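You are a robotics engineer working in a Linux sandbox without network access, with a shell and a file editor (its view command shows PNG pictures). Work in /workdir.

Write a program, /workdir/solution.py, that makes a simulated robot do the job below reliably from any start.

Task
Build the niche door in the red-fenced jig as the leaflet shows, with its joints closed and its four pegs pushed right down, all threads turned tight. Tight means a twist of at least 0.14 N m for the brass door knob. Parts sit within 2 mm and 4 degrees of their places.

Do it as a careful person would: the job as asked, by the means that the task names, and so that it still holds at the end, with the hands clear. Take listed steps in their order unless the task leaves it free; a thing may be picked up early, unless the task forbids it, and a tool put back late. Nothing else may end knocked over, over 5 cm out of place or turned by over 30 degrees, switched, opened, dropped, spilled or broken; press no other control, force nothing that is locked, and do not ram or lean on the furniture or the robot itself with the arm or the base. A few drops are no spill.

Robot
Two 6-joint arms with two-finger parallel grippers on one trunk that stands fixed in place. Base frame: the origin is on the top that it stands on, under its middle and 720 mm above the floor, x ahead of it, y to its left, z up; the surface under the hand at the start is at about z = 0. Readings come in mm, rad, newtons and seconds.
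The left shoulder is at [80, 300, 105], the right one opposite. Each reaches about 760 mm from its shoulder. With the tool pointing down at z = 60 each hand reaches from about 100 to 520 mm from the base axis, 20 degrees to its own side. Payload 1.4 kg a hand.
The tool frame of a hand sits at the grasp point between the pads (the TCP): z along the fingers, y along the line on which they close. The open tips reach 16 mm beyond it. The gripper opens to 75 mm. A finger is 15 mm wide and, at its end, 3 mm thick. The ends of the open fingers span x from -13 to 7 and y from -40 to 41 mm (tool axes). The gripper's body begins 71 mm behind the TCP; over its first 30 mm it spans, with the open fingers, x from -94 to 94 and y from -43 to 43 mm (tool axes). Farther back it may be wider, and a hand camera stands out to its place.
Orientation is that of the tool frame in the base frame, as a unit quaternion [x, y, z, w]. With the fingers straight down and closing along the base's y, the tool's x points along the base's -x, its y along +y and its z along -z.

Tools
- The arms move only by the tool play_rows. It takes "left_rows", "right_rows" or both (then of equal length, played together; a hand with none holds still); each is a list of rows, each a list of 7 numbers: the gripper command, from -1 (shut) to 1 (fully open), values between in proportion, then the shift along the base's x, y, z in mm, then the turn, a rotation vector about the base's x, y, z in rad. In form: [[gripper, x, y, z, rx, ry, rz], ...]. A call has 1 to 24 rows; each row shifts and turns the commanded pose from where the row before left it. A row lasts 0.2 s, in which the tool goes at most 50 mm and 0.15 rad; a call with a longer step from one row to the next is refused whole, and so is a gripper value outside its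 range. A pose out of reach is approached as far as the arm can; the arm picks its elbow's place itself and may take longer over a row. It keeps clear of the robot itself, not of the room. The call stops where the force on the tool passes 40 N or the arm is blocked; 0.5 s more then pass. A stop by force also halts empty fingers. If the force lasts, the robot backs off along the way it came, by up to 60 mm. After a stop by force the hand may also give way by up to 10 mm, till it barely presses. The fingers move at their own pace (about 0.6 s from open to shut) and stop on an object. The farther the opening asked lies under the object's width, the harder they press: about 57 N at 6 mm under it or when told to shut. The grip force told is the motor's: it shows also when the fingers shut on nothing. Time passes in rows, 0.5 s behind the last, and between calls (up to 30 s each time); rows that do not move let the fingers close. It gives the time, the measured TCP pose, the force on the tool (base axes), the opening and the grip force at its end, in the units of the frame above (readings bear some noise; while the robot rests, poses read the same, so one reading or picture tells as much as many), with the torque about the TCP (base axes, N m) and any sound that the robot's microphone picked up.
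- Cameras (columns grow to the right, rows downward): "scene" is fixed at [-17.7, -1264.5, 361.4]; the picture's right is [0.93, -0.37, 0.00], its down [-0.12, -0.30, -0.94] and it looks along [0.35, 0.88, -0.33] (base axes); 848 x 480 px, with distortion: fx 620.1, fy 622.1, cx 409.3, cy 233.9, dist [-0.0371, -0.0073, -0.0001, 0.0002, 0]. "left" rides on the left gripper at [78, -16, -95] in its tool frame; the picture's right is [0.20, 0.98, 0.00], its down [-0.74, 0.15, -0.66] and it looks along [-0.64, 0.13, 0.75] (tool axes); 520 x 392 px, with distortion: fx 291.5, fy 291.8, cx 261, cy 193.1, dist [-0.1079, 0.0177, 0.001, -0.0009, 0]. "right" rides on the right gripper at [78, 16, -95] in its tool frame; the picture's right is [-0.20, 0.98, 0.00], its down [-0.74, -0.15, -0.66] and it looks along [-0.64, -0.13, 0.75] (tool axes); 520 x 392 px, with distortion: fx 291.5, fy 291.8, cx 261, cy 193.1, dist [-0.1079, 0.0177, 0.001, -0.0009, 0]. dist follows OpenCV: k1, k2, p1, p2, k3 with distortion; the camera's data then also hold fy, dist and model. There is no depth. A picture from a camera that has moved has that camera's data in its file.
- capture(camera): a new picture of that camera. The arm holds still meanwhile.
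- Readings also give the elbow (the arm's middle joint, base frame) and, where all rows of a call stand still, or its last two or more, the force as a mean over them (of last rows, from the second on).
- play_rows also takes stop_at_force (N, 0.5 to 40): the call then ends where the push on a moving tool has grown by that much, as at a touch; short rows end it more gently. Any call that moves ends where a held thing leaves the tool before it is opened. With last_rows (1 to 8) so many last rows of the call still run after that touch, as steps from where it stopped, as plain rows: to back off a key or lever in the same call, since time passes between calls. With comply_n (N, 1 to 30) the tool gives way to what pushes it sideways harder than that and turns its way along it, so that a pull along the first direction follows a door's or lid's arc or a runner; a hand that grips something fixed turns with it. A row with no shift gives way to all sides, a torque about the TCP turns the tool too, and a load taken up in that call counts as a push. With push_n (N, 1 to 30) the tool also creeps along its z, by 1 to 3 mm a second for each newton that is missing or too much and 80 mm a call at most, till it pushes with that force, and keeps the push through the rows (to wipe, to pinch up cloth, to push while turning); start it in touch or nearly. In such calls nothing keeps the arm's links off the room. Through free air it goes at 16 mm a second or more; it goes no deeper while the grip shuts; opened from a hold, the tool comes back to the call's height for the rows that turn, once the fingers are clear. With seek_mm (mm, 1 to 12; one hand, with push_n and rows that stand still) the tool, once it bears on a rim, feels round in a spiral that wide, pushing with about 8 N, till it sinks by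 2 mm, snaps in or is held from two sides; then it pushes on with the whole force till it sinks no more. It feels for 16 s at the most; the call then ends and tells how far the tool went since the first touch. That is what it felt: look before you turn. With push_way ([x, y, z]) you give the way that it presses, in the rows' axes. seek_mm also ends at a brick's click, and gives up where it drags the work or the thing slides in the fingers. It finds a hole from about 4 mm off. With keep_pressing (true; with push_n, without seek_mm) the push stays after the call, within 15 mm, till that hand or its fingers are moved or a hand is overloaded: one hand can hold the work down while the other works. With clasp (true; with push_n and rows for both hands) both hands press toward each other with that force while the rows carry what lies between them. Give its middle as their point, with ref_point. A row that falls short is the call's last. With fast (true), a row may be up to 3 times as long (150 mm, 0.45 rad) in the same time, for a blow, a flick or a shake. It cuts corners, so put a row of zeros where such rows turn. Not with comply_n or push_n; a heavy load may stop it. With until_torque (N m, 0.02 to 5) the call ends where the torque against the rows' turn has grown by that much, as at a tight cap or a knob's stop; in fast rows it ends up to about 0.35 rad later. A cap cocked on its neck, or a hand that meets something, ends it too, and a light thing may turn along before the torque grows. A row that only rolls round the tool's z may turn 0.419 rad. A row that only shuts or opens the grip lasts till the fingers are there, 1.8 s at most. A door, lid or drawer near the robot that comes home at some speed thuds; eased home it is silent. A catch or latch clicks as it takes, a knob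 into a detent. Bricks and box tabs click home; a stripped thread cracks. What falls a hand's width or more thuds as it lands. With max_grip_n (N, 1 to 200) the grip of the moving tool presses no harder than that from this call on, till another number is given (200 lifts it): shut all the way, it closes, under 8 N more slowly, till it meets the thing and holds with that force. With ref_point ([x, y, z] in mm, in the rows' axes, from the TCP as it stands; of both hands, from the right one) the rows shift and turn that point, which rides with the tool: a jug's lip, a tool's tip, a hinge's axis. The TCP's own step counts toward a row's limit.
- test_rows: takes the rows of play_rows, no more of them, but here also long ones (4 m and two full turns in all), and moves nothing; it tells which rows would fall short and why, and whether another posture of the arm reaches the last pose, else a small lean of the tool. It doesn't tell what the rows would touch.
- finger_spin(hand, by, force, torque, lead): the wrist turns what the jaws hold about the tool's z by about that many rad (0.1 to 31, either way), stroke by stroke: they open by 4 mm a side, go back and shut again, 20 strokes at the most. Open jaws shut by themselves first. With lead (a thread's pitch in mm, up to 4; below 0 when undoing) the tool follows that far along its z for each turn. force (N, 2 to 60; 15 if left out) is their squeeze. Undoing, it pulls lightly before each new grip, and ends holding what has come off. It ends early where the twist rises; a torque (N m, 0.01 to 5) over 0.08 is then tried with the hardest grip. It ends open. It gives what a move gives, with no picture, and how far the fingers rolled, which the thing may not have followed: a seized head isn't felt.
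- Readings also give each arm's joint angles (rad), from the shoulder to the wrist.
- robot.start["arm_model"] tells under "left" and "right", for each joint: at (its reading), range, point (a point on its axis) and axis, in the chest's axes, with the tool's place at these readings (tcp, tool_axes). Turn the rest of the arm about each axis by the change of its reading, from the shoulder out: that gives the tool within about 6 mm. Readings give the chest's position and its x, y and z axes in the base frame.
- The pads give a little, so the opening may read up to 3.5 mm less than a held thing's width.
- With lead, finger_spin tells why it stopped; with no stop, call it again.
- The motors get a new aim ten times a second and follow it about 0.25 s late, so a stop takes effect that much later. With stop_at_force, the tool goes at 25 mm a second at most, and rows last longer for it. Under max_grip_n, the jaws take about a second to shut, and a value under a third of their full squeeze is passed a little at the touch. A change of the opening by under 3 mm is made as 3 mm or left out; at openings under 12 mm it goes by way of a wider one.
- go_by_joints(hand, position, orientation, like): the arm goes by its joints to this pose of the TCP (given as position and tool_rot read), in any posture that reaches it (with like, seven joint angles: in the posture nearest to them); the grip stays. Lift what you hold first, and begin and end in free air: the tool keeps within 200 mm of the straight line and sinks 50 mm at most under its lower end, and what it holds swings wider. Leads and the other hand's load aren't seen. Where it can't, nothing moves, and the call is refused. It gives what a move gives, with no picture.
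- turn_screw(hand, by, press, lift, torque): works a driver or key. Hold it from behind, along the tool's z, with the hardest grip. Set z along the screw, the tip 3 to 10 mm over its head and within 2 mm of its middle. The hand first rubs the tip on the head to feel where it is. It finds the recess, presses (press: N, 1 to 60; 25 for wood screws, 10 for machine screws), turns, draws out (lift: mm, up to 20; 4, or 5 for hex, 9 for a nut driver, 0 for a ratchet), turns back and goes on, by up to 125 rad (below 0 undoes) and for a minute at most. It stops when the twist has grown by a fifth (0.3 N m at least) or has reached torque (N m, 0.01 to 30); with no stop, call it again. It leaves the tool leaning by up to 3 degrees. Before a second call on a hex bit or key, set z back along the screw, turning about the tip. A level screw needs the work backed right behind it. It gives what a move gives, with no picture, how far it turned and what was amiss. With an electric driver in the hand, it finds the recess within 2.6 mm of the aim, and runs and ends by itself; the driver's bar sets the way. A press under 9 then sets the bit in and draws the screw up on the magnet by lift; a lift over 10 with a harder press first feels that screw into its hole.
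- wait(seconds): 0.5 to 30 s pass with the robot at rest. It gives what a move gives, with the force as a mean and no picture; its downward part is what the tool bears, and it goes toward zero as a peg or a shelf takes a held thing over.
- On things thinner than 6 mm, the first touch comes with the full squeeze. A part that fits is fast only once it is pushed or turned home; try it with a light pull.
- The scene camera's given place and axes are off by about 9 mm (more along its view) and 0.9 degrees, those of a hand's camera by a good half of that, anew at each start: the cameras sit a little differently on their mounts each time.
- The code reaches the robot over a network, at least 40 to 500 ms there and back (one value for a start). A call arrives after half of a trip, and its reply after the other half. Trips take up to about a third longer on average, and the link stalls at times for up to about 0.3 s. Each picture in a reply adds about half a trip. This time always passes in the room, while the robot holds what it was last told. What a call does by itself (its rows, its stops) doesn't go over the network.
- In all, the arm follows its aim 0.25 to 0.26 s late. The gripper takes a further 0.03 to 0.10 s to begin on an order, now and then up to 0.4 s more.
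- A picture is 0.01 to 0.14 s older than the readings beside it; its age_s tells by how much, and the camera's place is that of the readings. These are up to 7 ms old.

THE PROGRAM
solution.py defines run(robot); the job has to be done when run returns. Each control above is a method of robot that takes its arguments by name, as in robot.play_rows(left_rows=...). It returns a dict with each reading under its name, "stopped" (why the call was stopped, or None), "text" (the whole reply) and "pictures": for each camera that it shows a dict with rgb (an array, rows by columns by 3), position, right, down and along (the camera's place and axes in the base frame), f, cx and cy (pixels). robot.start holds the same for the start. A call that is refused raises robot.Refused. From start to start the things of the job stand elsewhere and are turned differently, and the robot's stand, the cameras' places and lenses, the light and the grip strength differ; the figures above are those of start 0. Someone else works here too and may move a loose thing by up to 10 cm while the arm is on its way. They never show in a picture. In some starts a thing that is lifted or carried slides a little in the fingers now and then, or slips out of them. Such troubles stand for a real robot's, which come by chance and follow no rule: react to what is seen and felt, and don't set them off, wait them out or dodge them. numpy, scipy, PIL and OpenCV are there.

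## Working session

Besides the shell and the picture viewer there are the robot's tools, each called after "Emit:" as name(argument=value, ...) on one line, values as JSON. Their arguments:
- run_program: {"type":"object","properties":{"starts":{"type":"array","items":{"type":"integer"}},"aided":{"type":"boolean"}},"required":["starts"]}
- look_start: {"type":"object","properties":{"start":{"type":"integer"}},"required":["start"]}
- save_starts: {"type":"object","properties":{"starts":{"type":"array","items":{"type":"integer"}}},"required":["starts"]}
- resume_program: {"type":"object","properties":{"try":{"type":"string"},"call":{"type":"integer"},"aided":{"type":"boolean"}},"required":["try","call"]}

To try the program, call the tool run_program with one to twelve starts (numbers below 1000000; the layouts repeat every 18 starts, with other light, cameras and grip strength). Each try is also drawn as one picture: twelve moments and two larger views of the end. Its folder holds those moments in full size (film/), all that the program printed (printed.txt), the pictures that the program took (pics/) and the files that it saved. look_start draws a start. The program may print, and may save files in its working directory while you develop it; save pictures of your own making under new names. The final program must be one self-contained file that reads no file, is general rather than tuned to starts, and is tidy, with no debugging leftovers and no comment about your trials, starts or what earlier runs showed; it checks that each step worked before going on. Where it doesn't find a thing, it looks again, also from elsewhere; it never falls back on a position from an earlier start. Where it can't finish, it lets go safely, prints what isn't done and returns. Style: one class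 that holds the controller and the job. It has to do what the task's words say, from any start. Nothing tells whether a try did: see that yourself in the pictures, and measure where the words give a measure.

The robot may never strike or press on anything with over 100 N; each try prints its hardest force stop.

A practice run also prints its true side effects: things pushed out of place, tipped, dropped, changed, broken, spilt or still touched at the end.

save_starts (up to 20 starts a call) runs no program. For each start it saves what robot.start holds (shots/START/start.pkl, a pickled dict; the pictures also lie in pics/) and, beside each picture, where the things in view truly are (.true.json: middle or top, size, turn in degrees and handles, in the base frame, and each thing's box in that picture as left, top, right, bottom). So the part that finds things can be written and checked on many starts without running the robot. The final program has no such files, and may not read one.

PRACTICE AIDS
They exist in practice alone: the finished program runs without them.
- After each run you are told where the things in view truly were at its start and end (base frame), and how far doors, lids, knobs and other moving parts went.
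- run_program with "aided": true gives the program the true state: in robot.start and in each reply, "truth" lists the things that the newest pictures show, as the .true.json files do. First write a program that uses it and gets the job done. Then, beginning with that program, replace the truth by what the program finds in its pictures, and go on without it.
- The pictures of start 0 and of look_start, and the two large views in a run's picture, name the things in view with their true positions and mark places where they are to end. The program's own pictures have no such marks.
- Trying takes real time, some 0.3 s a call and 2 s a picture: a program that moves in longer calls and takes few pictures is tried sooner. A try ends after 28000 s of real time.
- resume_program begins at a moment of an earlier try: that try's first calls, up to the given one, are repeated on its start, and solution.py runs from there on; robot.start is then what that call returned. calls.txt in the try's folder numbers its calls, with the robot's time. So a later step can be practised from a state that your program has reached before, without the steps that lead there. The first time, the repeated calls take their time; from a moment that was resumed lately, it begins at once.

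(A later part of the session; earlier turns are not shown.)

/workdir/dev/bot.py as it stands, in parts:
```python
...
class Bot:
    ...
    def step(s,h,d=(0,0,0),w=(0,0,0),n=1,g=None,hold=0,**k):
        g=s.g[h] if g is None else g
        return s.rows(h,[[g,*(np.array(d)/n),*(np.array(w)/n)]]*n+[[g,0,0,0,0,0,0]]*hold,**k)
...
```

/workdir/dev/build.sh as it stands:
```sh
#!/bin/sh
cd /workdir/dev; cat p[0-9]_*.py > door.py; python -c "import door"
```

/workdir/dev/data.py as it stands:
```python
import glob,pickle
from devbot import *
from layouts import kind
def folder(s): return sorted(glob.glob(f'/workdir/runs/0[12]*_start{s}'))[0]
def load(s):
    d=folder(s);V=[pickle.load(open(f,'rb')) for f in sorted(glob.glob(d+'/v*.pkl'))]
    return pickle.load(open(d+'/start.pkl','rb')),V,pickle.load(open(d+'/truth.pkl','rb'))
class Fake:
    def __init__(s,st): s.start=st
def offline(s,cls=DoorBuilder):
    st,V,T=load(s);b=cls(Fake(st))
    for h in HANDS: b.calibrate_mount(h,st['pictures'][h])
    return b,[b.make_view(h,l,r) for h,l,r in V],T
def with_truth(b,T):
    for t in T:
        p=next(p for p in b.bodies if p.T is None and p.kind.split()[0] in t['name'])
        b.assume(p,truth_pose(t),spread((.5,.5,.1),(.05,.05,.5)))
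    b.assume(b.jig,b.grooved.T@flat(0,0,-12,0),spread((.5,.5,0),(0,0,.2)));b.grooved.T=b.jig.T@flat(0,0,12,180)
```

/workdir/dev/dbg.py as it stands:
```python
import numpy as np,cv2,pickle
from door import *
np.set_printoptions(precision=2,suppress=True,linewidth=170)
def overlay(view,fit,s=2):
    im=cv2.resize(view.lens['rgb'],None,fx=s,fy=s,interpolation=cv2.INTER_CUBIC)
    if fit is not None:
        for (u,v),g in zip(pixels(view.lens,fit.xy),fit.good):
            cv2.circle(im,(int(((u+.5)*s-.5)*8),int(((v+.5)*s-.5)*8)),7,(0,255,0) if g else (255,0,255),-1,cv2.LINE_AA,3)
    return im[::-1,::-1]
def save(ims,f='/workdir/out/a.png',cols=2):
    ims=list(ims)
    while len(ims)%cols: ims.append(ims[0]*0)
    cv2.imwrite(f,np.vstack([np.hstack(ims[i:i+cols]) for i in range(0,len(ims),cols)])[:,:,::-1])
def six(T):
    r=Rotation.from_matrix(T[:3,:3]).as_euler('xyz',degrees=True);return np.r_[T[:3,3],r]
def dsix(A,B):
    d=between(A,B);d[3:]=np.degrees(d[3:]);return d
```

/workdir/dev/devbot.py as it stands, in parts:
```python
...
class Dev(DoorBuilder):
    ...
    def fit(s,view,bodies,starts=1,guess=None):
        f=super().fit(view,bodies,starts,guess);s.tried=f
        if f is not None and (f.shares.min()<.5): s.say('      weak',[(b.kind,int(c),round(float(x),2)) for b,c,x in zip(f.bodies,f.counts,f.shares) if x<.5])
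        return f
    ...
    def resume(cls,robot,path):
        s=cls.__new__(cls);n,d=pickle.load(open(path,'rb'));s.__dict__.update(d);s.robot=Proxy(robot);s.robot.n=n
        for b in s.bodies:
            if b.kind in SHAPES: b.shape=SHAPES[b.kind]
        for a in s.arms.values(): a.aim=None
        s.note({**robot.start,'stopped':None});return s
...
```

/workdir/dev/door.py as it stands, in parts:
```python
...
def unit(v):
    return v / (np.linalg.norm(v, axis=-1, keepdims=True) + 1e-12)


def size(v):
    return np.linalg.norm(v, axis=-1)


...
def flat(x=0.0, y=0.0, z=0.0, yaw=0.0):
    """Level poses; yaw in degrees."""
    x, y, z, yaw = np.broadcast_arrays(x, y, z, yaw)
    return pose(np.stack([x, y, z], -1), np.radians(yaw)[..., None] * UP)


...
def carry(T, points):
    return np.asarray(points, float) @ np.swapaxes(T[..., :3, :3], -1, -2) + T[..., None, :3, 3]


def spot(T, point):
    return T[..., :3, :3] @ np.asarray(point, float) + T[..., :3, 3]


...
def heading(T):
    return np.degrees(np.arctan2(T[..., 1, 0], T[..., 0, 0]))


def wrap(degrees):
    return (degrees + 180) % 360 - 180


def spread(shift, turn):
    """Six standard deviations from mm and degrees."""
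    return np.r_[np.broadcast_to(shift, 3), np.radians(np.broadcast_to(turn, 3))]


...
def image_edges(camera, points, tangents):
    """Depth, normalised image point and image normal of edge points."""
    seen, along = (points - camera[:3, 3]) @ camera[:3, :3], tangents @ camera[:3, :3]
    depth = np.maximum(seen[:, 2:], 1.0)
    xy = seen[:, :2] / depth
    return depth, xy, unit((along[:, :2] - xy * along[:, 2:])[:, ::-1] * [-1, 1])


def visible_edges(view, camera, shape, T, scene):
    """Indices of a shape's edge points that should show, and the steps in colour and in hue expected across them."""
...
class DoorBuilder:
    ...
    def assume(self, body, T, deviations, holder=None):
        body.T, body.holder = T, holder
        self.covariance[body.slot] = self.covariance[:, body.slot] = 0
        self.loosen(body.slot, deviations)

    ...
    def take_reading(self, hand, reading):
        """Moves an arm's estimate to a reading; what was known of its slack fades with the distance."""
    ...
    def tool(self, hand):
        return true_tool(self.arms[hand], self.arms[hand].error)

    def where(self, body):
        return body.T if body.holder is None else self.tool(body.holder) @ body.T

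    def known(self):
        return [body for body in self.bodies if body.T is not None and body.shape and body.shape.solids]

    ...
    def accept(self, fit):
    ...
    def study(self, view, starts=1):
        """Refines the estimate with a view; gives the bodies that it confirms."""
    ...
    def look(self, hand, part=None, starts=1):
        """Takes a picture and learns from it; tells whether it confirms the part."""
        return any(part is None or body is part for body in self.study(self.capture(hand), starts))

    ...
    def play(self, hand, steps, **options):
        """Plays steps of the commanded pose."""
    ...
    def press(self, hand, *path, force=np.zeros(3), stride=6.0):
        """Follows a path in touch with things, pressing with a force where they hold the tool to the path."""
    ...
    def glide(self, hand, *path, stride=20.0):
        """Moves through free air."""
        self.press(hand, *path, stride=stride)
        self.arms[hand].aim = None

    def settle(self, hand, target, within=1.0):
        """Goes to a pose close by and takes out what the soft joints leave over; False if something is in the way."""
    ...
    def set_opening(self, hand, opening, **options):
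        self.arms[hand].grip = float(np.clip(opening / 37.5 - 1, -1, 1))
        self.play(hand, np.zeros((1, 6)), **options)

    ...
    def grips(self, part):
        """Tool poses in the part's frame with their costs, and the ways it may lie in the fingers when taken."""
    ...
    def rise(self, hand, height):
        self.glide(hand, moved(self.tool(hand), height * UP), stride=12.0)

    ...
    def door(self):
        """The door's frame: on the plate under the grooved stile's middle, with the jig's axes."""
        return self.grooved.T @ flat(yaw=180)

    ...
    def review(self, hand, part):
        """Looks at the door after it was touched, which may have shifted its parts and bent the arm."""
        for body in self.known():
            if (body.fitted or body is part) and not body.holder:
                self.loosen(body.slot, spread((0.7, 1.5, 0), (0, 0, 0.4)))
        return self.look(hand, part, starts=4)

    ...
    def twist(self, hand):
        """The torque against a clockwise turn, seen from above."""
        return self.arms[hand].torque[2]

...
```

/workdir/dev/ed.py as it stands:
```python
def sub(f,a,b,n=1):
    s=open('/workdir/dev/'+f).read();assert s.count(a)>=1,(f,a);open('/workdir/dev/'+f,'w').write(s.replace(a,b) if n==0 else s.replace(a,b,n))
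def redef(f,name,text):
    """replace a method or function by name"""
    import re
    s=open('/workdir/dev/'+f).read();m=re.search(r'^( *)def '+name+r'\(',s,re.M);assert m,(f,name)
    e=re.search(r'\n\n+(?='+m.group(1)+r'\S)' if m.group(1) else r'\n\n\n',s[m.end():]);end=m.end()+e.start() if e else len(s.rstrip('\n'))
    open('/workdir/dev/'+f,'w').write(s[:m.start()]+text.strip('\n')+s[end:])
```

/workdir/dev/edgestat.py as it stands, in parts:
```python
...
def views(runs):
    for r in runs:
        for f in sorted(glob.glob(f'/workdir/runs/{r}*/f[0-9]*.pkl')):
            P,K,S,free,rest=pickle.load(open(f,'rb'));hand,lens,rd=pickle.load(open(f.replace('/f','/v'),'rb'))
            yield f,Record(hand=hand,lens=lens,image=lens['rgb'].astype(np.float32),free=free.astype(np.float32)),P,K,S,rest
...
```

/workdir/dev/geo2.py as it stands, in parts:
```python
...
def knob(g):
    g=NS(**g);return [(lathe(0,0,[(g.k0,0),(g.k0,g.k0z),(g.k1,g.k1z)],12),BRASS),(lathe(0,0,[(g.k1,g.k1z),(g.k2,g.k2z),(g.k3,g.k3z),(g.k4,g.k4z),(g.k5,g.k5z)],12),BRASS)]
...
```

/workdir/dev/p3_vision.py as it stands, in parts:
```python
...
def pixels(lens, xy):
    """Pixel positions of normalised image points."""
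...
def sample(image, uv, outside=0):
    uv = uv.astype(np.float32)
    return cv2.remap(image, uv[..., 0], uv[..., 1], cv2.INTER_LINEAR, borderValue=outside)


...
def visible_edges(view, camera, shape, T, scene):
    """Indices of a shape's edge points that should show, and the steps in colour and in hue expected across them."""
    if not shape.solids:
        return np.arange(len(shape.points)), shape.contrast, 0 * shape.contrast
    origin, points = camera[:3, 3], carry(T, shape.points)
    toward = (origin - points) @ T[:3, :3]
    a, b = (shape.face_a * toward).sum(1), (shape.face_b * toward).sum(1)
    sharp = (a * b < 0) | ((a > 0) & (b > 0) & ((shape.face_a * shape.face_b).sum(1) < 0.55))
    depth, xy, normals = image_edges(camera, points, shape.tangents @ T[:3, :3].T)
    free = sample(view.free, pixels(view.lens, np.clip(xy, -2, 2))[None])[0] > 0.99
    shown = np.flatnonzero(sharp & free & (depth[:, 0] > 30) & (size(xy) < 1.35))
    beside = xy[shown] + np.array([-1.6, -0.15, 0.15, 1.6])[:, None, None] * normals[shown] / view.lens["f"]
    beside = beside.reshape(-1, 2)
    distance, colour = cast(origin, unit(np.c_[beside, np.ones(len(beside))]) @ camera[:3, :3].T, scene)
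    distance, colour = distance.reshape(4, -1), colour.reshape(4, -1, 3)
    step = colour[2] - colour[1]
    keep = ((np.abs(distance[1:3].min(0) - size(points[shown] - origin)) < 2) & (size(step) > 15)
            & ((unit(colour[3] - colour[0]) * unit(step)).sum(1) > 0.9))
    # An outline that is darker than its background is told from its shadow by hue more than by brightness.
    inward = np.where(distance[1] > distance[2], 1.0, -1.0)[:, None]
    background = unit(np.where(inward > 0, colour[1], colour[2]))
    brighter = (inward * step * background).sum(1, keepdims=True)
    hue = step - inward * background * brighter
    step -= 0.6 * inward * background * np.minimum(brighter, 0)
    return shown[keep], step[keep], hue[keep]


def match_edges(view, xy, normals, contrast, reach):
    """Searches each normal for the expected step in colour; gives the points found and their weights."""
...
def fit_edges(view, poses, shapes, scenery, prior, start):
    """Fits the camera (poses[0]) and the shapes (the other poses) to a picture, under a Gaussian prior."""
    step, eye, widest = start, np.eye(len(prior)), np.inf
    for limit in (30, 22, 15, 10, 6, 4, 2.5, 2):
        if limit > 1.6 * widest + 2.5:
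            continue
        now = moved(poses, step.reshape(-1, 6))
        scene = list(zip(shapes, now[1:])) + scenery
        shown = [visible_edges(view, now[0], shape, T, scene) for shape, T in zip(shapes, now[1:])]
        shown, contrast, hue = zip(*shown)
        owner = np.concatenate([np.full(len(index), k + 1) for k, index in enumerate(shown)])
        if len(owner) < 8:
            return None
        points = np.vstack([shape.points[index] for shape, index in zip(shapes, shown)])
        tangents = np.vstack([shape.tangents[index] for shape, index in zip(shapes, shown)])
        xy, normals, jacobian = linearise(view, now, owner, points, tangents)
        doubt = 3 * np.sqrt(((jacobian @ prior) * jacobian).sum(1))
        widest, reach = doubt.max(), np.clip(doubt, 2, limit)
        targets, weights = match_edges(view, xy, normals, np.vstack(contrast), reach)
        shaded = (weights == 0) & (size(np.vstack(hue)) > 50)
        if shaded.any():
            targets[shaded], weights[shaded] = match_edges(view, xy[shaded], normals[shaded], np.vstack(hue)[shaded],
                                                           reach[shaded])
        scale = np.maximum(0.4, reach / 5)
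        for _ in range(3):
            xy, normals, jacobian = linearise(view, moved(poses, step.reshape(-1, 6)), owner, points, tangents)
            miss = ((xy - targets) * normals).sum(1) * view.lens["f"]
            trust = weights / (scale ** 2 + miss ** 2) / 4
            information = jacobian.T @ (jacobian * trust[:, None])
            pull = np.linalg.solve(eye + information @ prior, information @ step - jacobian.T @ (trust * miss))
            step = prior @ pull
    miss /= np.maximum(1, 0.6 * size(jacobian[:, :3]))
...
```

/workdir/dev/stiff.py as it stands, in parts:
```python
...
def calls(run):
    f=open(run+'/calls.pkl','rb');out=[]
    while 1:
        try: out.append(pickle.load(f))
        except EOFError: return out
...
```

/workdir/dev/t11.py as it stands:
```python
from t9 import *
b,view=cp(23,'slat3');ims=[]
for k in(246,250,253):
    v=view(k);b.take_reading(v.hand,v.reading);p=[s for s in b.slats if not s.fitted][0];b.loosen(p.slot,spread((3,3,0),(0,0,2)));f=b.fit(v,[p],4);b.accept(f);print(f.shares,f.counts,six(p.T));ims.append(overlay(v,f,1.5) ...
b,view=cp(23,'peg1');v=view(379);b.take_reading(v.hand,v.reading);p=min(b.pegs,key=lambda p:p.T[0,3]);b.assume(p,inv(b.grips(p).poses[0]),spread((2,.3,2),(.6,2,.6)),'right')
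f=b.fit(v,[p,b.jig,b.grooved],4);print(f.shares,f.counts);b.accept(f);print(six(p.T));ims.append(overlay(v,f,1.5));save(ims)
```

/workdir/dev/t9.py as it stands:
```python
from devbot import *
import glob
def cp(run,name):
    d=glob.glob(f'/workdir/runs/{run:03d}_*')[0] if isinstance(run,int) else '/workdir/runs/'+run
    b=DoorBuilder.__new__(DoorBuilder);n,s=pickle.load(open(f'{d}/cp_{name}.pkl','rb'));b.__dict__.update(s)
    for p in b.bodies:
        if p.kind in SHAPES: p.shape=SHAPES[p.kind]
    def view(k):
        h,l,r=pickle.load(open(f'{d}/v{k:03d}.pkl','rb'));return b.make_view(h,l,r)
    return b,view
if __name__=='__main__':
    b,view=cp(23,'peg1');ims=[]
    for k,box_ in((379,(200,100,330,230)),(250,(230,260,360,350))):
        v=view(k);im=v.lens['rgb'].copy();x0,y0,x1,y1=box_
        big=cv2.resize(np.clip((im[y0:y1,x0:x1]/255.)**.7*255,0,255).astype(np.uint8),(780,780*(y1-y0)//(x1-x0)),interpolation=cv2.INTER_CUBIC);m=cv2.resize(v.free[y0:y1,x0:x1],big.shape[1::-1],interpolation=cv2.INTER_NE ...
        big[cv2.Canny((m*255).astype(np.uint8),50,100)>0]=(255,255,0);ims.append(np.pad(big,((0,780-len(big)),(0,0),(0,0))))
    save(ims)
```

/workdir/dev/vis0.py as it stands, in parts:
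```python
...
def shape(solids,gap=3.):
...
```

View /workdir/out/a.png

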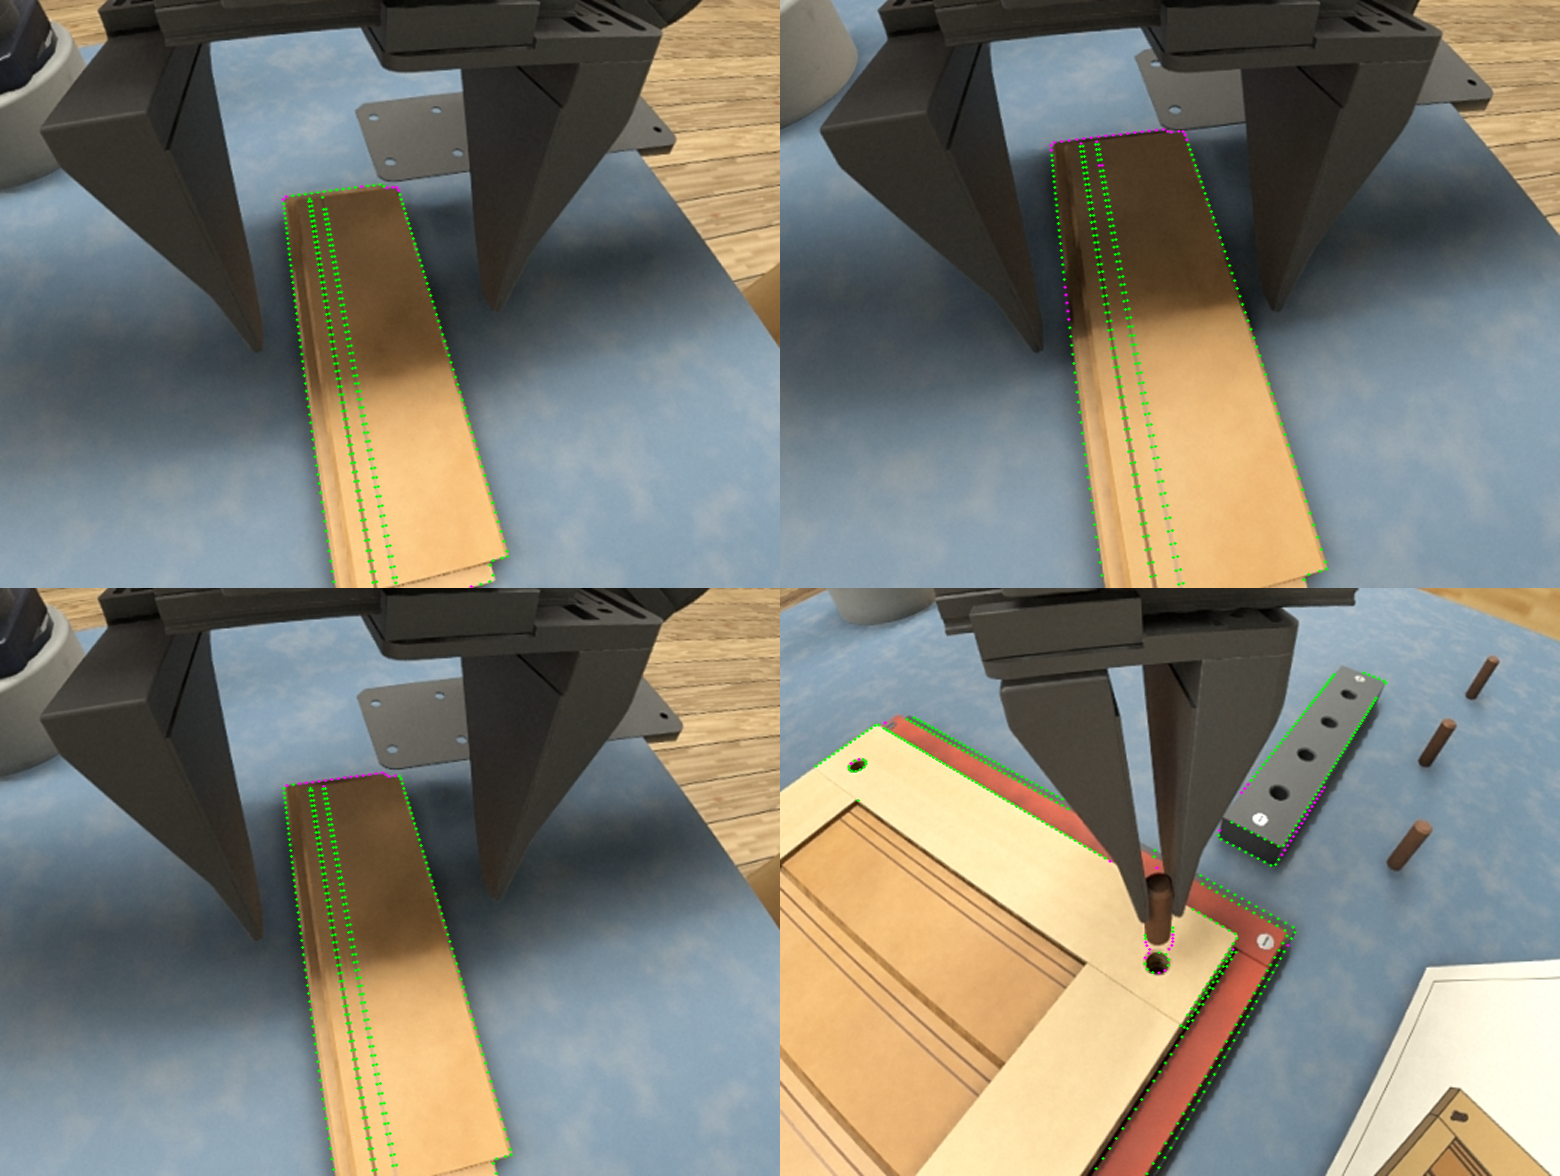

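```bash
cd /workdir/dev; cat > t12.py <<'E'
from t9 import *
b,view=cp(23,'slat3')
for k in (246,253):
    v=view(k);print(v.image[250:275,310].round().astype(int).T if k==253 else '')
v=view(379);print(v.image[138:160,268].round().astype(int).T)
b.take_reading('right',view(253).reading);v=view(253);p=[s for s in b.slats if not s.fitted][0]
cam=b.where(b.arms['right'].camera);i,c,h=visible_edges(v,cam,p.shape,p.T,[(p.shape,p.T)]);k=np.abs(p.shape.tangents[i,1])>.9
print(np.c_[p.shape.points[i],c,h][k][::4].round())
E
python t12.py
```

```text
[[ 87  91  94  94  90  91  92  92  93  88  82  74  93 127 126 123 122 125 128 130 133 136 139 140 139]
 [ 64  66  69  69  67  66  67  67  68  63  57  55  85 128 137 138 138 141 142 145 149 151 153 154 154]
 [ 44  45  48  48  45  45  46  45  45  40  37  41  79 133 147 152 152 154 156 157 160 163 166 167 167]]
[[ 15  25  33  26  28  46  51  62  75  77  88 165 194 207 222 174  95  89  90  92  90  91]
 [  6  14  23  14  16  32  37  46  60  61  69 145 170 183 199 148  68  61  63  64  62  62]
 [  0   4  12   2   3  19  22  28  42  40  40 112 134 147 167 120  41  39  43  45  44  44]]
[[ -80.  -22.   16. -100.  -29.   55.  -87.  -13.   73.]
 [  86.  -20.   13. -100.  -29.   55.  -87.  -13.   73.]
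 [  86.   -8.   13. -100.  -29.   55.  -87.  -13.   73.]
 [  86.    5.   13. -100.  -29.   55.  -87.  -13.   73.]
 [  86.   17.   13. -100.  -29.   55.  -87.  -13.   73.]
 [  79.    9.   16.   26.   39.   18.  -10.   12.    2.]]
```

```bash
cd /workdir/dev; python - <<'E'
from ed import *
sub('p3_vision.py','''should show, and the steps in colour and in hue expected across them."""
    if not shape.solids:
        return np.arange(len(shape.points)), shape.contrast, 0 * shape.contrast''','''should show, and the step in colour expected across each."""
    if not shape.solids:
        return np.arange(len(shape.points)), shape.contrast''')
sub('p3_vision.py','''    brighter = (inward * step * background).sum(1, keepdims=True)
    hue = step - inward * background * brighter
    step -= 0.6 * inward * background * np.minimum(brighter, 0)
    return shown[keep], step[keep], hue[keep]''','''    step -= 0.6 * inward * background * np.minimum((inward * step * background).sum(1, keepdims=True), 0)
    return shown[keep], step[keep]''')
sub('p3_vision.py','''    # An outline that is darker''','''    # Where both sides show their different hues, their real brightness counts, shadows and all.
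    if len(shown):
        seen = sample(view.image, pixels(view.lens, xy[shown] + np.array([-4, 4])[:, None, None] * normals[shown] / view.lens["f"]))
        hues = unit(colour[1:3])
        lit = ((unit(seen) * hues).sum(2).min(0) > 0.988) & (hues.prod(0).sum(1) < 0.975)
        step[lit] = (seen[1] - seen[0])[lit]
    # An outline that is darker''')
sub('p3_vision.py','shown, contrast, hue = zip(*shown)','shown, contrast = zip(*shown)')
sub('p3_vision.py','''        shaded = (weights == 0) & (size(np.vstack(hue)) > 50)
        if shaded.any():
            targets[shaded], weights[shaded] = match_edges(view, xy[shaded], normals[shaded], np.vstack(hue)[shaded],
                                                           reach[shaded])
''','')
E
./build.sh; python t11.py; cat edgestat.py; grep -A3 '"walnut peg"' ../shots/0/pics/000_scene.true.json | head; python -c "
import json;print([t for t in json.load(open('/workdir/shots/0/pics/000_scene.true.json'))['things'] if 'peg' in t['name']][0])"
```

```text
[1.] [342] [195.12 176.15  -0.22  -0.26  -0.04 177.73]
[0.96] [333] [195.95 175.93  -0.22  -0.27  -0.04 177.64]
[0.99] [337] [197.   175.73  -0.22  -0.28  -0.04 177.55]
[0.36 0.92 0.94] [ 14 308 138]
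[  -1.33    0.     37.46  179.97   -0.02 -180.  ]
"""per-edge statistics of a shape over saved fits: python edgestat.py kind runs..."""
import sys,glob
from dbg import *
import door
def views(runs):
    for r in runs:
        for f in sorted(glob.glob(f'/workdir/runs/{r}*/f[0-9]*.pkl')):
            P,K,S,free,rest=pickle.load(open(f,'rb'));hand,lens,rd=pickle.load(open(f.replace('/f','/v'),'rb'))
            yield f,Record(hand=hand,lens=lens,image=lens['rgb'].astype(np.float32),free=free.astype(np.float32)),P,K,S,rest
if __name__=='__main__':
  kind=sys.argv[1];sh=SHAPES[kind];D={};bad=[]
  for f,v,P,K,S,rest in views(sys.argv[2:]):
    allb=list(zip(K,P[1:]))+rest;scene=[(SHAPES[k],T) for k,T in allb]
    for i,(k,T) in enumerate(allb):
        if k!=kind: continue
        ft=fit_edges(v,np.array([P[0],T]),[sh],scene[:i]+scene[i+1:],np.diag(np.r_[spread(.05,.02),spread((1,1,.3),(.2,.2,.5))]**2),np.zeros(12))
        if ft is None: continue
        T=ft.poses[1];scene[i]=(sh,T)
        idx,con=visible_edges(v,P[0],sh,T,scene)
        if len(idx)<20: continue
        pts=carry(T,sh.points[idx]);depth,xy,nrm=image_edges(P[0],pts,sh.tangents[idx]@T[:3,:3].T)
        tg,w=match_edges(v,xy,nrm,con,np.full(len(idx),4.));miss=((tg-xy)*nrm).sum(1)
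        cam=spot(inv(T),P[0][:3,3]);good=(w>0)&(np.abs(miss)*v.lens['f']<1.2)
        if good.mean()<.45 and len(idx)>100: bad.append((f,v,xy,good))
        if i>=len(K): continue
        for j,n in enumerate(idx):
            p=sh.points[n];t=np.abs(sh.tangents[n]).argmax();key=('xyz'[t],)+tuple(np.round(np.delete(np.r_[abs(p[0]),p[1:]],t),1))
            ray=unit(p-cam);out=np.cross(ray,sh.tangents[n]);out*=np.sign(out@(sh.face_a[n]+sh.face_b[n]))
            d3=(np.r_[nrm[j],0]@P[0][:3,:3].T@T[:3,:3])@out
            D.setdefault(key,[]).append((good[j],w[j]>0,miss[j]*depth[j,0]*d3))
  for k in sorted(D):
    a=np.array(D[k],float)
    if len(a)>60: print(k[0],np.array(k[1:]),len(a),'good %.2f found %.2f out %.2f sd %.2f'%(a[:,0].mean(),a[:,1].mean(),np.median(a[a[:,1]>0,2]),np.std(a[a[:,1]>0,2])))
  print(len(bad));bad=bad[::max(1,len(bad)//4)][:4]
  if bad: save([overlay(v,Record(xy=xy,good=g),1.4) for f,v,xy,g in bad]);print([b[0][14:] for b in bad])
{"time_s": 0.0, "things": [{"name": "studded door stile", "centre": [337.0, -512.0, 15.0], "size": [45.0, 250.0, 30.0], "yaw": -79.0, "tilt": 0, "foot_top_z": [0.0, 30.0], "box": [362, 261, 520, 320]}, {"name": "door rail", "centre": [310.0, -600.0, 10.0], "size": [214.0, 45.0, 19.0], "yaw": -2.0, "tilt": 0, "foot_top_z": [0.0, 19.0], "box": [373, 295, 532, 339]}, {"name": "door rail", "centre": [280.0, -754.0, 10.0], "size": [214.0, 45.0, 19.0], "yaw": -103.0, "tilt": 0, "foot_top_z": [0.0, 19.0], "box": [456, 331, 538, 447]}, {"name": "beadboard slat", "centre": [243.0, -61.0, 8.0], "size": [55.0, 171.0, 16.0], "yaw": -82.0, "tilt": 0, "foot_top_z": [0.0, 16.0], "box": [266, 201, 353, 226]}, {"name": "beadboard slat", "centre": [284.0, 61.0, 8.0], "size": [55.0, 171.0, 16.0], "yaw": -94.0, "tilt": 0, "foot_top_z": [0.0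, 16.0], "box": [276, 188, 356, 205]}, {"name": "beadboard slat", "centre": [192.0, 174.0, 8.0], "size": [55.0, 171.0, 16.0], "yaw": 88.0, "tilt": 0, "foot_top_z": [0.0, 16.0], "box": [266, 179, 304, 193]}, {"name": "walnut peg", "centre": [522.0, 174.0, 18.0], "size": [10.0, 10.0, 36.0], "yaw": -54.0, "tilt": 0, "foot_top_z": [0.0, 36.0], "box": [396, 165, 400, 179]}, {"name": "walnut peg", "centre": [383.0, -108.0, 18.0], "size": [10.0, 10.0, 36.0], "yaw": -110.0, "tilt": 0, "foot_top_z": [0.0, 36.0], "box": [380, 198, 385, 206]}, {"name": "walnut peg", "centre": [508.0, 61.0, 18.0], "size": [10.0, 10.0, 36.0], "yaw": -119.0, "tilt": 0, "foot_top_z": [0.0, 36.0], "box": [407, 175, 411, 191]}, {"name": "walnut peg", "centre": [516.0, -39.0, 18.0], "size": [10.0, 10.0, 36.0], "yaw": 147.0, "tilt": 0, "foot_top_z": [0.0, 36.0], "box": [427, 185, 431, 201]}, {"name": "brass door knob", "centre": [555.0, -568.0, 14.0], "size": [30.0, 30.0, 28.0], "yaw": -93.0, "tilt": 0, "foot_top_z": [0.0, 28.0], "box": [583, 267, 604, 289]}, {"name": "grooved door stile", "centre": [340.0, -167.0, 22.0], "size": [45.0, 250.0, 19.0], "yaw": -90.0, "tilt": 0, "foot_top_z": [12.0, 31.0], "box": [305, 201, 436, 230]}, {"name": "leaflet", "centre": [630.0, -311.0, 133.0], "size": [420.0, 193.0, 265.0], "yaw": -94.0, "tilt": 0, "foot_top_z": [0.0, 265.0], "box": [453, 78, 654, 276]}]}
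{'name': 'walnut peg', 'centre': [522.0, 174.0, 18.0], 'size': [10.0, 10.0, 36.0], 'yaw': -54.0, 'tilt': 0, 'foot_top_z': [0.0, 36.0], 'box': [396, 165, 400, 179]}
```

```bash
cd /workdir/dev; cat > t13.py <<'E'
from t9 import *
def zoom(v,f,c,r=40,s=6.5):
    im=overlay(v,f,s)[::-1,::-1];x,y=(np.array(c)*s).astype(int);R=int(r*s);return np.pad(im,((R,R),(R,R),(0,0)))[y:y+2*R,x:x+2*R].copy()
if __name__=='__main__':
  import re
  L=open('/workdir/runs/023_start0/log.txt').read();ims=[]
  for name in('peg1','peg2','peg3'):
    b,view=cp(23,name);seg=L.split('checkpoint '+name)[1].split('checkpoint')[0];ks=re.findall(r'#(\d+) look.*\nhold peg',seg);pl=re.findall(r'plan peg.*',seg);print(pl,re.findall(r'hold peg.*',seg))
    v=view(int(ks[-1]));b.take_reading(v.hand,v.reading);b.study(v,3);p=[p for p in b.pegs if not p.fitted][0];b.assume(p,inv(b.grips(p).poses[0]),spread((2,.3,2),(.6,2,.6)),v.hand)
    cam=b.where(b.arms[v.hand].camera);T=b.where(p);i,c=visible_edges(v,cam,p.shape,T,[(q.shape,b.where(q)) for q in b.known()]);d,xy,n=image_edges(cam,carry(T,p.shape.points[i]),p.shape.tangents[i]@T[:3,:3].T)
    c0=pixels(v.lens,xy).mean(0);ims.append(zoom(v,Record(xy=xy,good=np.ones(len(xy))),c0))
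    f=b.fit(v,[p],4);print(f.shares,f.counts);b.accept(f);print(six(p.T));ims.append(zoom(v,f,c0))
  save(ims[::2]+ims[1::2],cols=3)
E
python t13.py
```

```text
['plan peg [ 387.01 -106.4    -6.41] right cost 1.5 goal 9 rest None take [ -1.11   1.11  36.45   0.    10.   135.  ] 0.0 s'] ['hold peg False [0. 0. 0. 0. 0. 0.]']
[0.92] [12]
[  -3.43    0.02   35.98  179.99   -0.17 -180.  ]
['plan peg [527.35 176.4   -9.04] left cost 2.1 goal 19 rest None take [ -3.66   0.    39.04   0.   -24.     0.  ] 0.0 s'] ['hold peg True [-0.6  0.2 -0.5  0.1 -0.1 -0.1]']
[0.28] [22]
[   3.27    0.38   37.9   179.9     0.14 -179.98]
['plan peg [519.9  -37.07  -1.16] right cost 2.3 goal 0 rest None take [ -3.17  -1.83  39.04   0.   -24.    30.  ] 0.0 s'] ['hold peg True [-1.7 -0.1 -1.  -0.1 -0.   0. ]']
[0.28] [23]
[   3.5    -0.28   38.79 -179.86    0.23  179.98]
```

View /workdir/out/a.png

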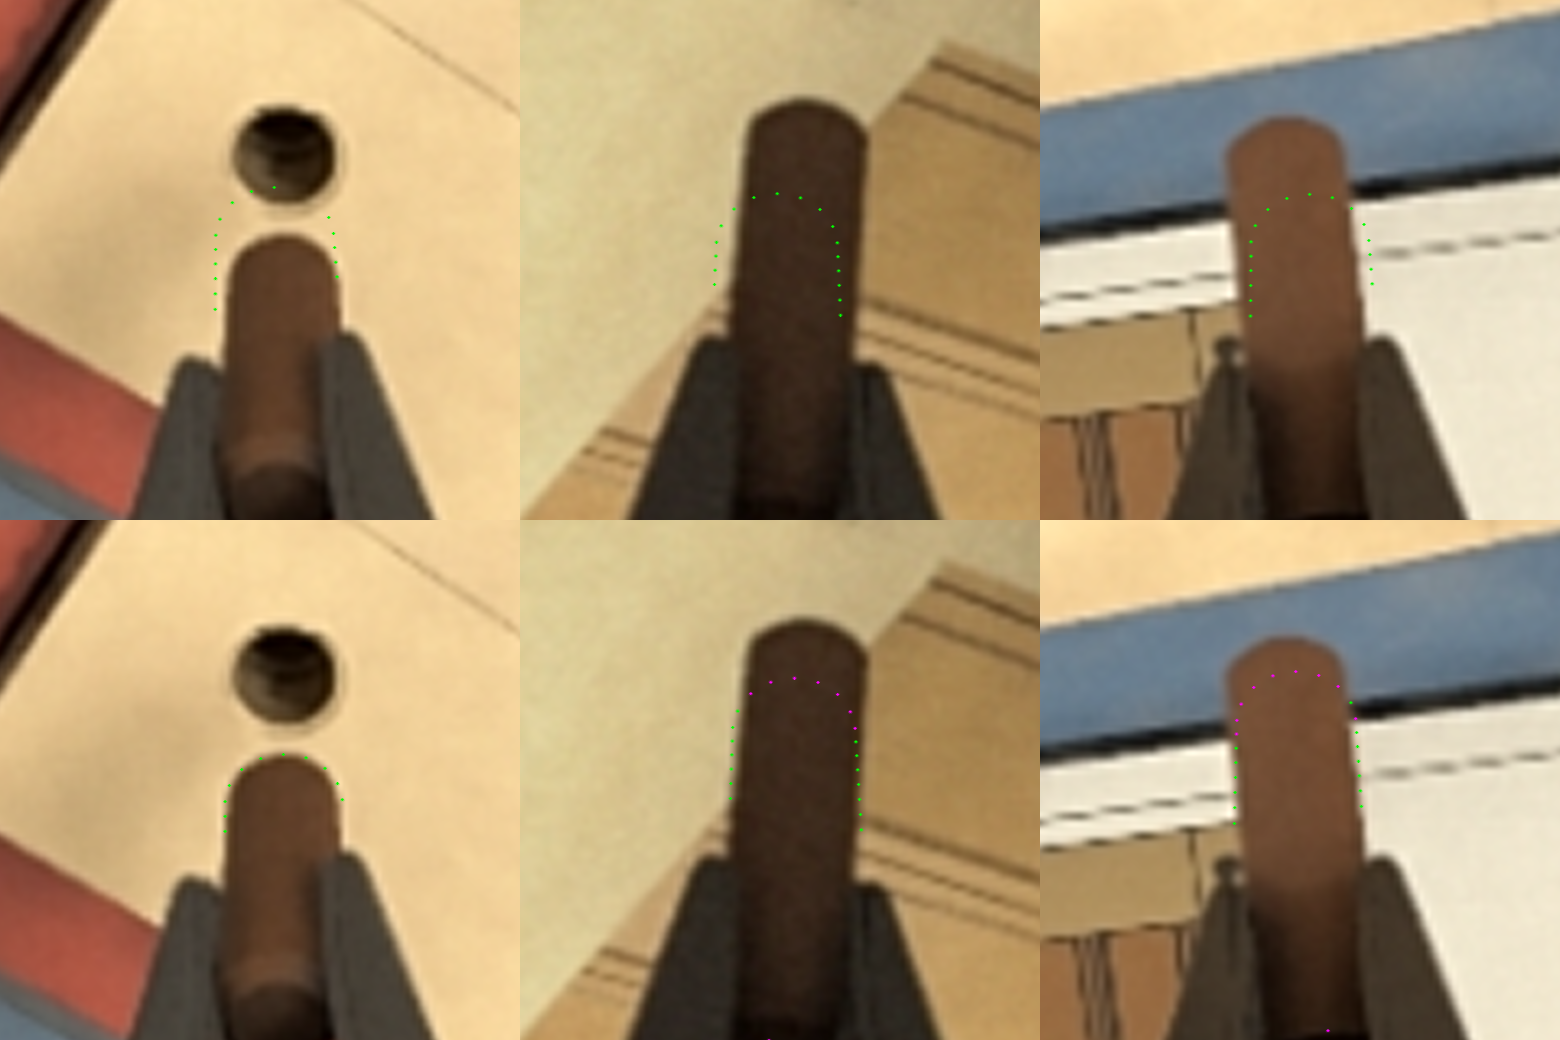

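```bash
cd /workdir/dev; cat > ../solution.py <<'E'
import sys
sys.path.insert(0,'/workdir/dev')
from devbot import *
def run(robot):
    b=Dev.resume(robot,'/workdir/runs/023_start0/cp_seated.pkl');h='right';knob=b.knob;hold=b.grips(knob).poses[0]
    b.press(h,b.tool(h));T=b.where(knob);b.assume(knob,flat(*spot(b.door(),(0,-195,19)),heading(T)),spread((1,1,.3),.05));b.set_opening(h,44)
    b.rise(h,10)
    b.glide(h,*(knob.T@flat(yaw=np.arange(10,121,10))@hold));knob.T=knob.T@flat(yaw=120);b.review(h,knob);b.settle(h,knob.T@hold)
    b.set_opening(h,0,max_grip_n=200);print('grip',b.arms[h].opening,b.reading[h+'_grip_force'],b.twist(h))
    o=[];y0=heading(b.tool(h))
    for k in range(30):
        b.play(h,[[0,0,0,0,0,-np.radians(1 if k<12 else 2.5)]]);r=b.robot.last
        o.append('%.1f:%.2f'%(wrap(heading(b.tool(h))-y0),b.twist(h)))
        extra=[k for k in r if not k.startswith(('left','right','chest')) and k not in('clock','text','stopped','pictures','truth')]
        if extra: o.append(str({k:r[k] for k in extra}))
    print(*o)
E
```

```text
(no output)
```

Emit:
resume_program(try="023_start0", call=735, aided=true)

```text
start 0: the program ran to its end; ended at 1418 s after 38 calls; force stops 0; side effects: door knob is still touched; picture: runs/024_start0/film.png
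truly, at the start (base frame, mm): studded door stile middle [337.0, -512.0, 15.0], turned -79.0 degrees; door rail middle [310.0, -600.0, 10.0], turned -2.0 degrees; door rail middle [280.0, -754.0, 10.0], turned -103.0 degrees; beadboard slat middle [243.0, -61.0, 8.0], turned -82.0 degrees; beadboard slat middle [284.0, 61.0, 8.0], turned -94.0 degrees; beadboard slat middle [192.0, 174.0, 8.0], turned 88.0 degrees; walnut peg middle [522.0, 174.0, 18.0], turned -54.0 degrees; walnut peg middle [383.0, -108.0, 18.0], turned -110.0 degrees; walnut peg middle [508.0, 61.0, 18.0], turned -119.0 degrees; walnut peg middle [516.0, -39.0, 18.0], turned 147.0 degrees; brass door knob middle [555.0, -568.0, 14.0], turned -93.0 degrees; grooved door stile middle [340.0, -167.0, 22.0], turned -90.0 degrees; leaflet middle [630.0, -311.0, 133.0], turned -94.0 degrees
truly, at the end (base frame, mm): studded door stile middle [338.0, -367.0, 27.0], turned -92.0 degrees; door rail middle [442.0, -272.0, 22.0], turned 89.0 degrees; door rail middle [237.0, -265.0, 22.0], turned -91.0 degrees; beadboard slat middle [340.0, -215.0, 20.0], turned -91.0 degrees; beadboard slat middle [339.0, -265.0, 20.0], turned -91.0 degrees; beadboard slat middle [339.0, -315.0, 20.0], turned -91.0 degrees; walnut peg middle [237.0, -174.0, 32.0], turned -121.0 degrees; walnut peg middle [235.0, -357.0, 32.0], turned 72.0 degrees; walnut peg middle [441.0, -364.0, 32.0], turned 104.0 degrees; brass door knob middle [338.0, -367.0, 45.0], turned -64.0 degrees; grooved door stile middle [341.0, -170.0, 22.0], turned -91.0 degrees; leaflet middle [630.0, -311.0, 133.0], turned -94.0 degrees
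grip 28.8 57.2 -0.03
-0.2:0.11 -0.3:0.17 -1.1:0.26 -1.6:0.19 -2.9:0.21 -3.8:0.24 -5.0:0.21 -5.5:0.24 -6.0:0.35 -6.1:0.40 -6.2:0.54 -6.4:0.73 -7.2:0.94 -8.8:1.21 -11.9:1.06 -16.2:0.73 -17.7:0.93 -18.7:1.10 -20.4:1.33 -20.9:1.50 -22.8:1.77 -25.7:1.55 -28.6:1.46 -32.0:1.39 -34.9:1.40 -38.5:1.34 -41.8:1.10 -46.5:0.65 -48.2:0.91 -49.6:1.08
```

```bash
cd /workdir; python - <<'E'
import pickle
f=open('/workdir/runs/024_start0/calls.pkl','rb');K=set()
while 1:
    try: n,name,k,r=pickle.load(f)
    except EOFError: break
    t=r['text'].split('chest axes')[-1].split('\n',1)[1:]
    K|=set(r)
    if t and t[0].strip(): print(n,t[0][:200])
print(sorted(k for k in K if not k.startswith('left')))
E
grep -h -i "sound\|heard" runs/0*/calls.txt | head -3; tail -3 runs/024_start0/calls.txt | cut -c1-200
```

```text
['chest axes', 'chest position', 'clock', "right joints allow a turn about the tool's z of", 'right_elbow', 'right_ft_force', 'right_grip_force', 'right_grip_width', 'right_joint angles', 'right_mean force', 'right_position', 'right_tool_rot', 'right_torque', 'stopped', 'text']
771 1416.4 s play_rows
772 1417.3 s play_rows
773 1418.3 s play_rows
```

```bash
cd /workdir/dev
python - <<'E'
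from data import *
for s in range(18,36):
    T=pickle.load(open(folder(s)+'/truth.pkl','rb'))
    print(s-18,[(int(t['centre'][0]),int(t['centre'][1]),int(t['centre'][2]),int(min(size(np.array(t['centre'][:2])-(60,y)) for y in(300,-300))))+((t['yaw'],t['tilt']) if t['tilt'] else ()) for t in T if 'peg' in t['name'] or 'knob' in t['name']])
E
```

```text
0 [(522, 174, 18, 478), (383, -108, 18, 375), (508, 61, 18, 507), (516, -39, 18, 525), (555, -568, 14, 562)]
1 [(502, 151, 18, 466), (543, 18, 18, 559), (495, -24, 18, 515), (384, -14, 18, 432), (457, -536, 14, 461)]
2 [(489, 517, 18, 480), (470, 443, 18, 434), (579, 314, 18, 519), (515, 317, 18, 455), (516, -228, 14, 461)]
3 [(465, 179, 18, 422), (379, 152, 18, 351), (411, 107, 18, 400), (512, 51, 18, 516), (407, -649, 14, 492)]
4 [(393, 553, 18, 418), (586, 384, 18, 532), (484, 303, 18, 424), (400, 414, 18, 358), (597, -220, 14, 542)]
5 [(281, 432, 18, 257), (500, 360, 18, 444), (269, -359, 14, 217), (492, 297, 18, 432), (592, 327, 18, 532)]
6 [(489, 349, 18, 431), (492, 391, 18, 441), (440, 345, 24, 382), (395, 243, 18, 339), (385, -240, 14, 330)]
7 [(464, 454, 18, 432), (587, 360, 18, 530), (511, 298, 18, 451), (472, 361, 18, 416), (524, -327, 14, 464)]
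8 [(563, 498, 18, 540), (464, 411, 18, 418), (530, 412, 18, 483), (402, 307, 18, 342), (461, -163, 14, 423)]
9 [(294, 499, 18, 307), (508, 364, 18, 452), (411, 335, 18, 352), (421, 293, 18, 361), (367, -353, 14, 311)]
10 [(537, 51, 18, 538), (358, 125, 18, 345), (416, 106, 18, 405), (428, -7, 18, 470), (680, -480, 14, 645)]
11 [(566, 481, 18, 537), (389, 431, 18, 354), (502, 287, 18, 442), (464, 325, 18, 404), (552, -342, 14, 493)]
12 [(406, 540, 18, 421), (469, 431, 18, 429), (475, 360, 18, 419), (414, 350, 18, 357), (391, -321, 14, 331)]
13 [(558, 500, 18, 536), (503, 393, 18, 452), (467, 394, 18, 417), (479, 427, 18, 437), (409, -205, 14, 361)]
14 [(440, 175, 24, 400), (494, 9, 18, 522), (373, -1, 18, 432), (506, -512, 14, 493), (440, 135, 24, 414)]
15 [(498, 548, 18, 503), (548, 356, 18, 491), (344, 305, 18, 284), (374, 324, 18, 314), (479, -221, 14, 426)]
16 [(440, 475, 24, 418), (387, 427, 18, 350), (411, 400, 18, 364), (499, 303, 18, 439), (517, 25, 14, 533)]
17 [(484, 88, 5, 474, -87.0, 90), (378, -5, 18, 433), (358, -56, 18, 385), (313, -68, 18, 343), (507, -429, 14, 465)]
```

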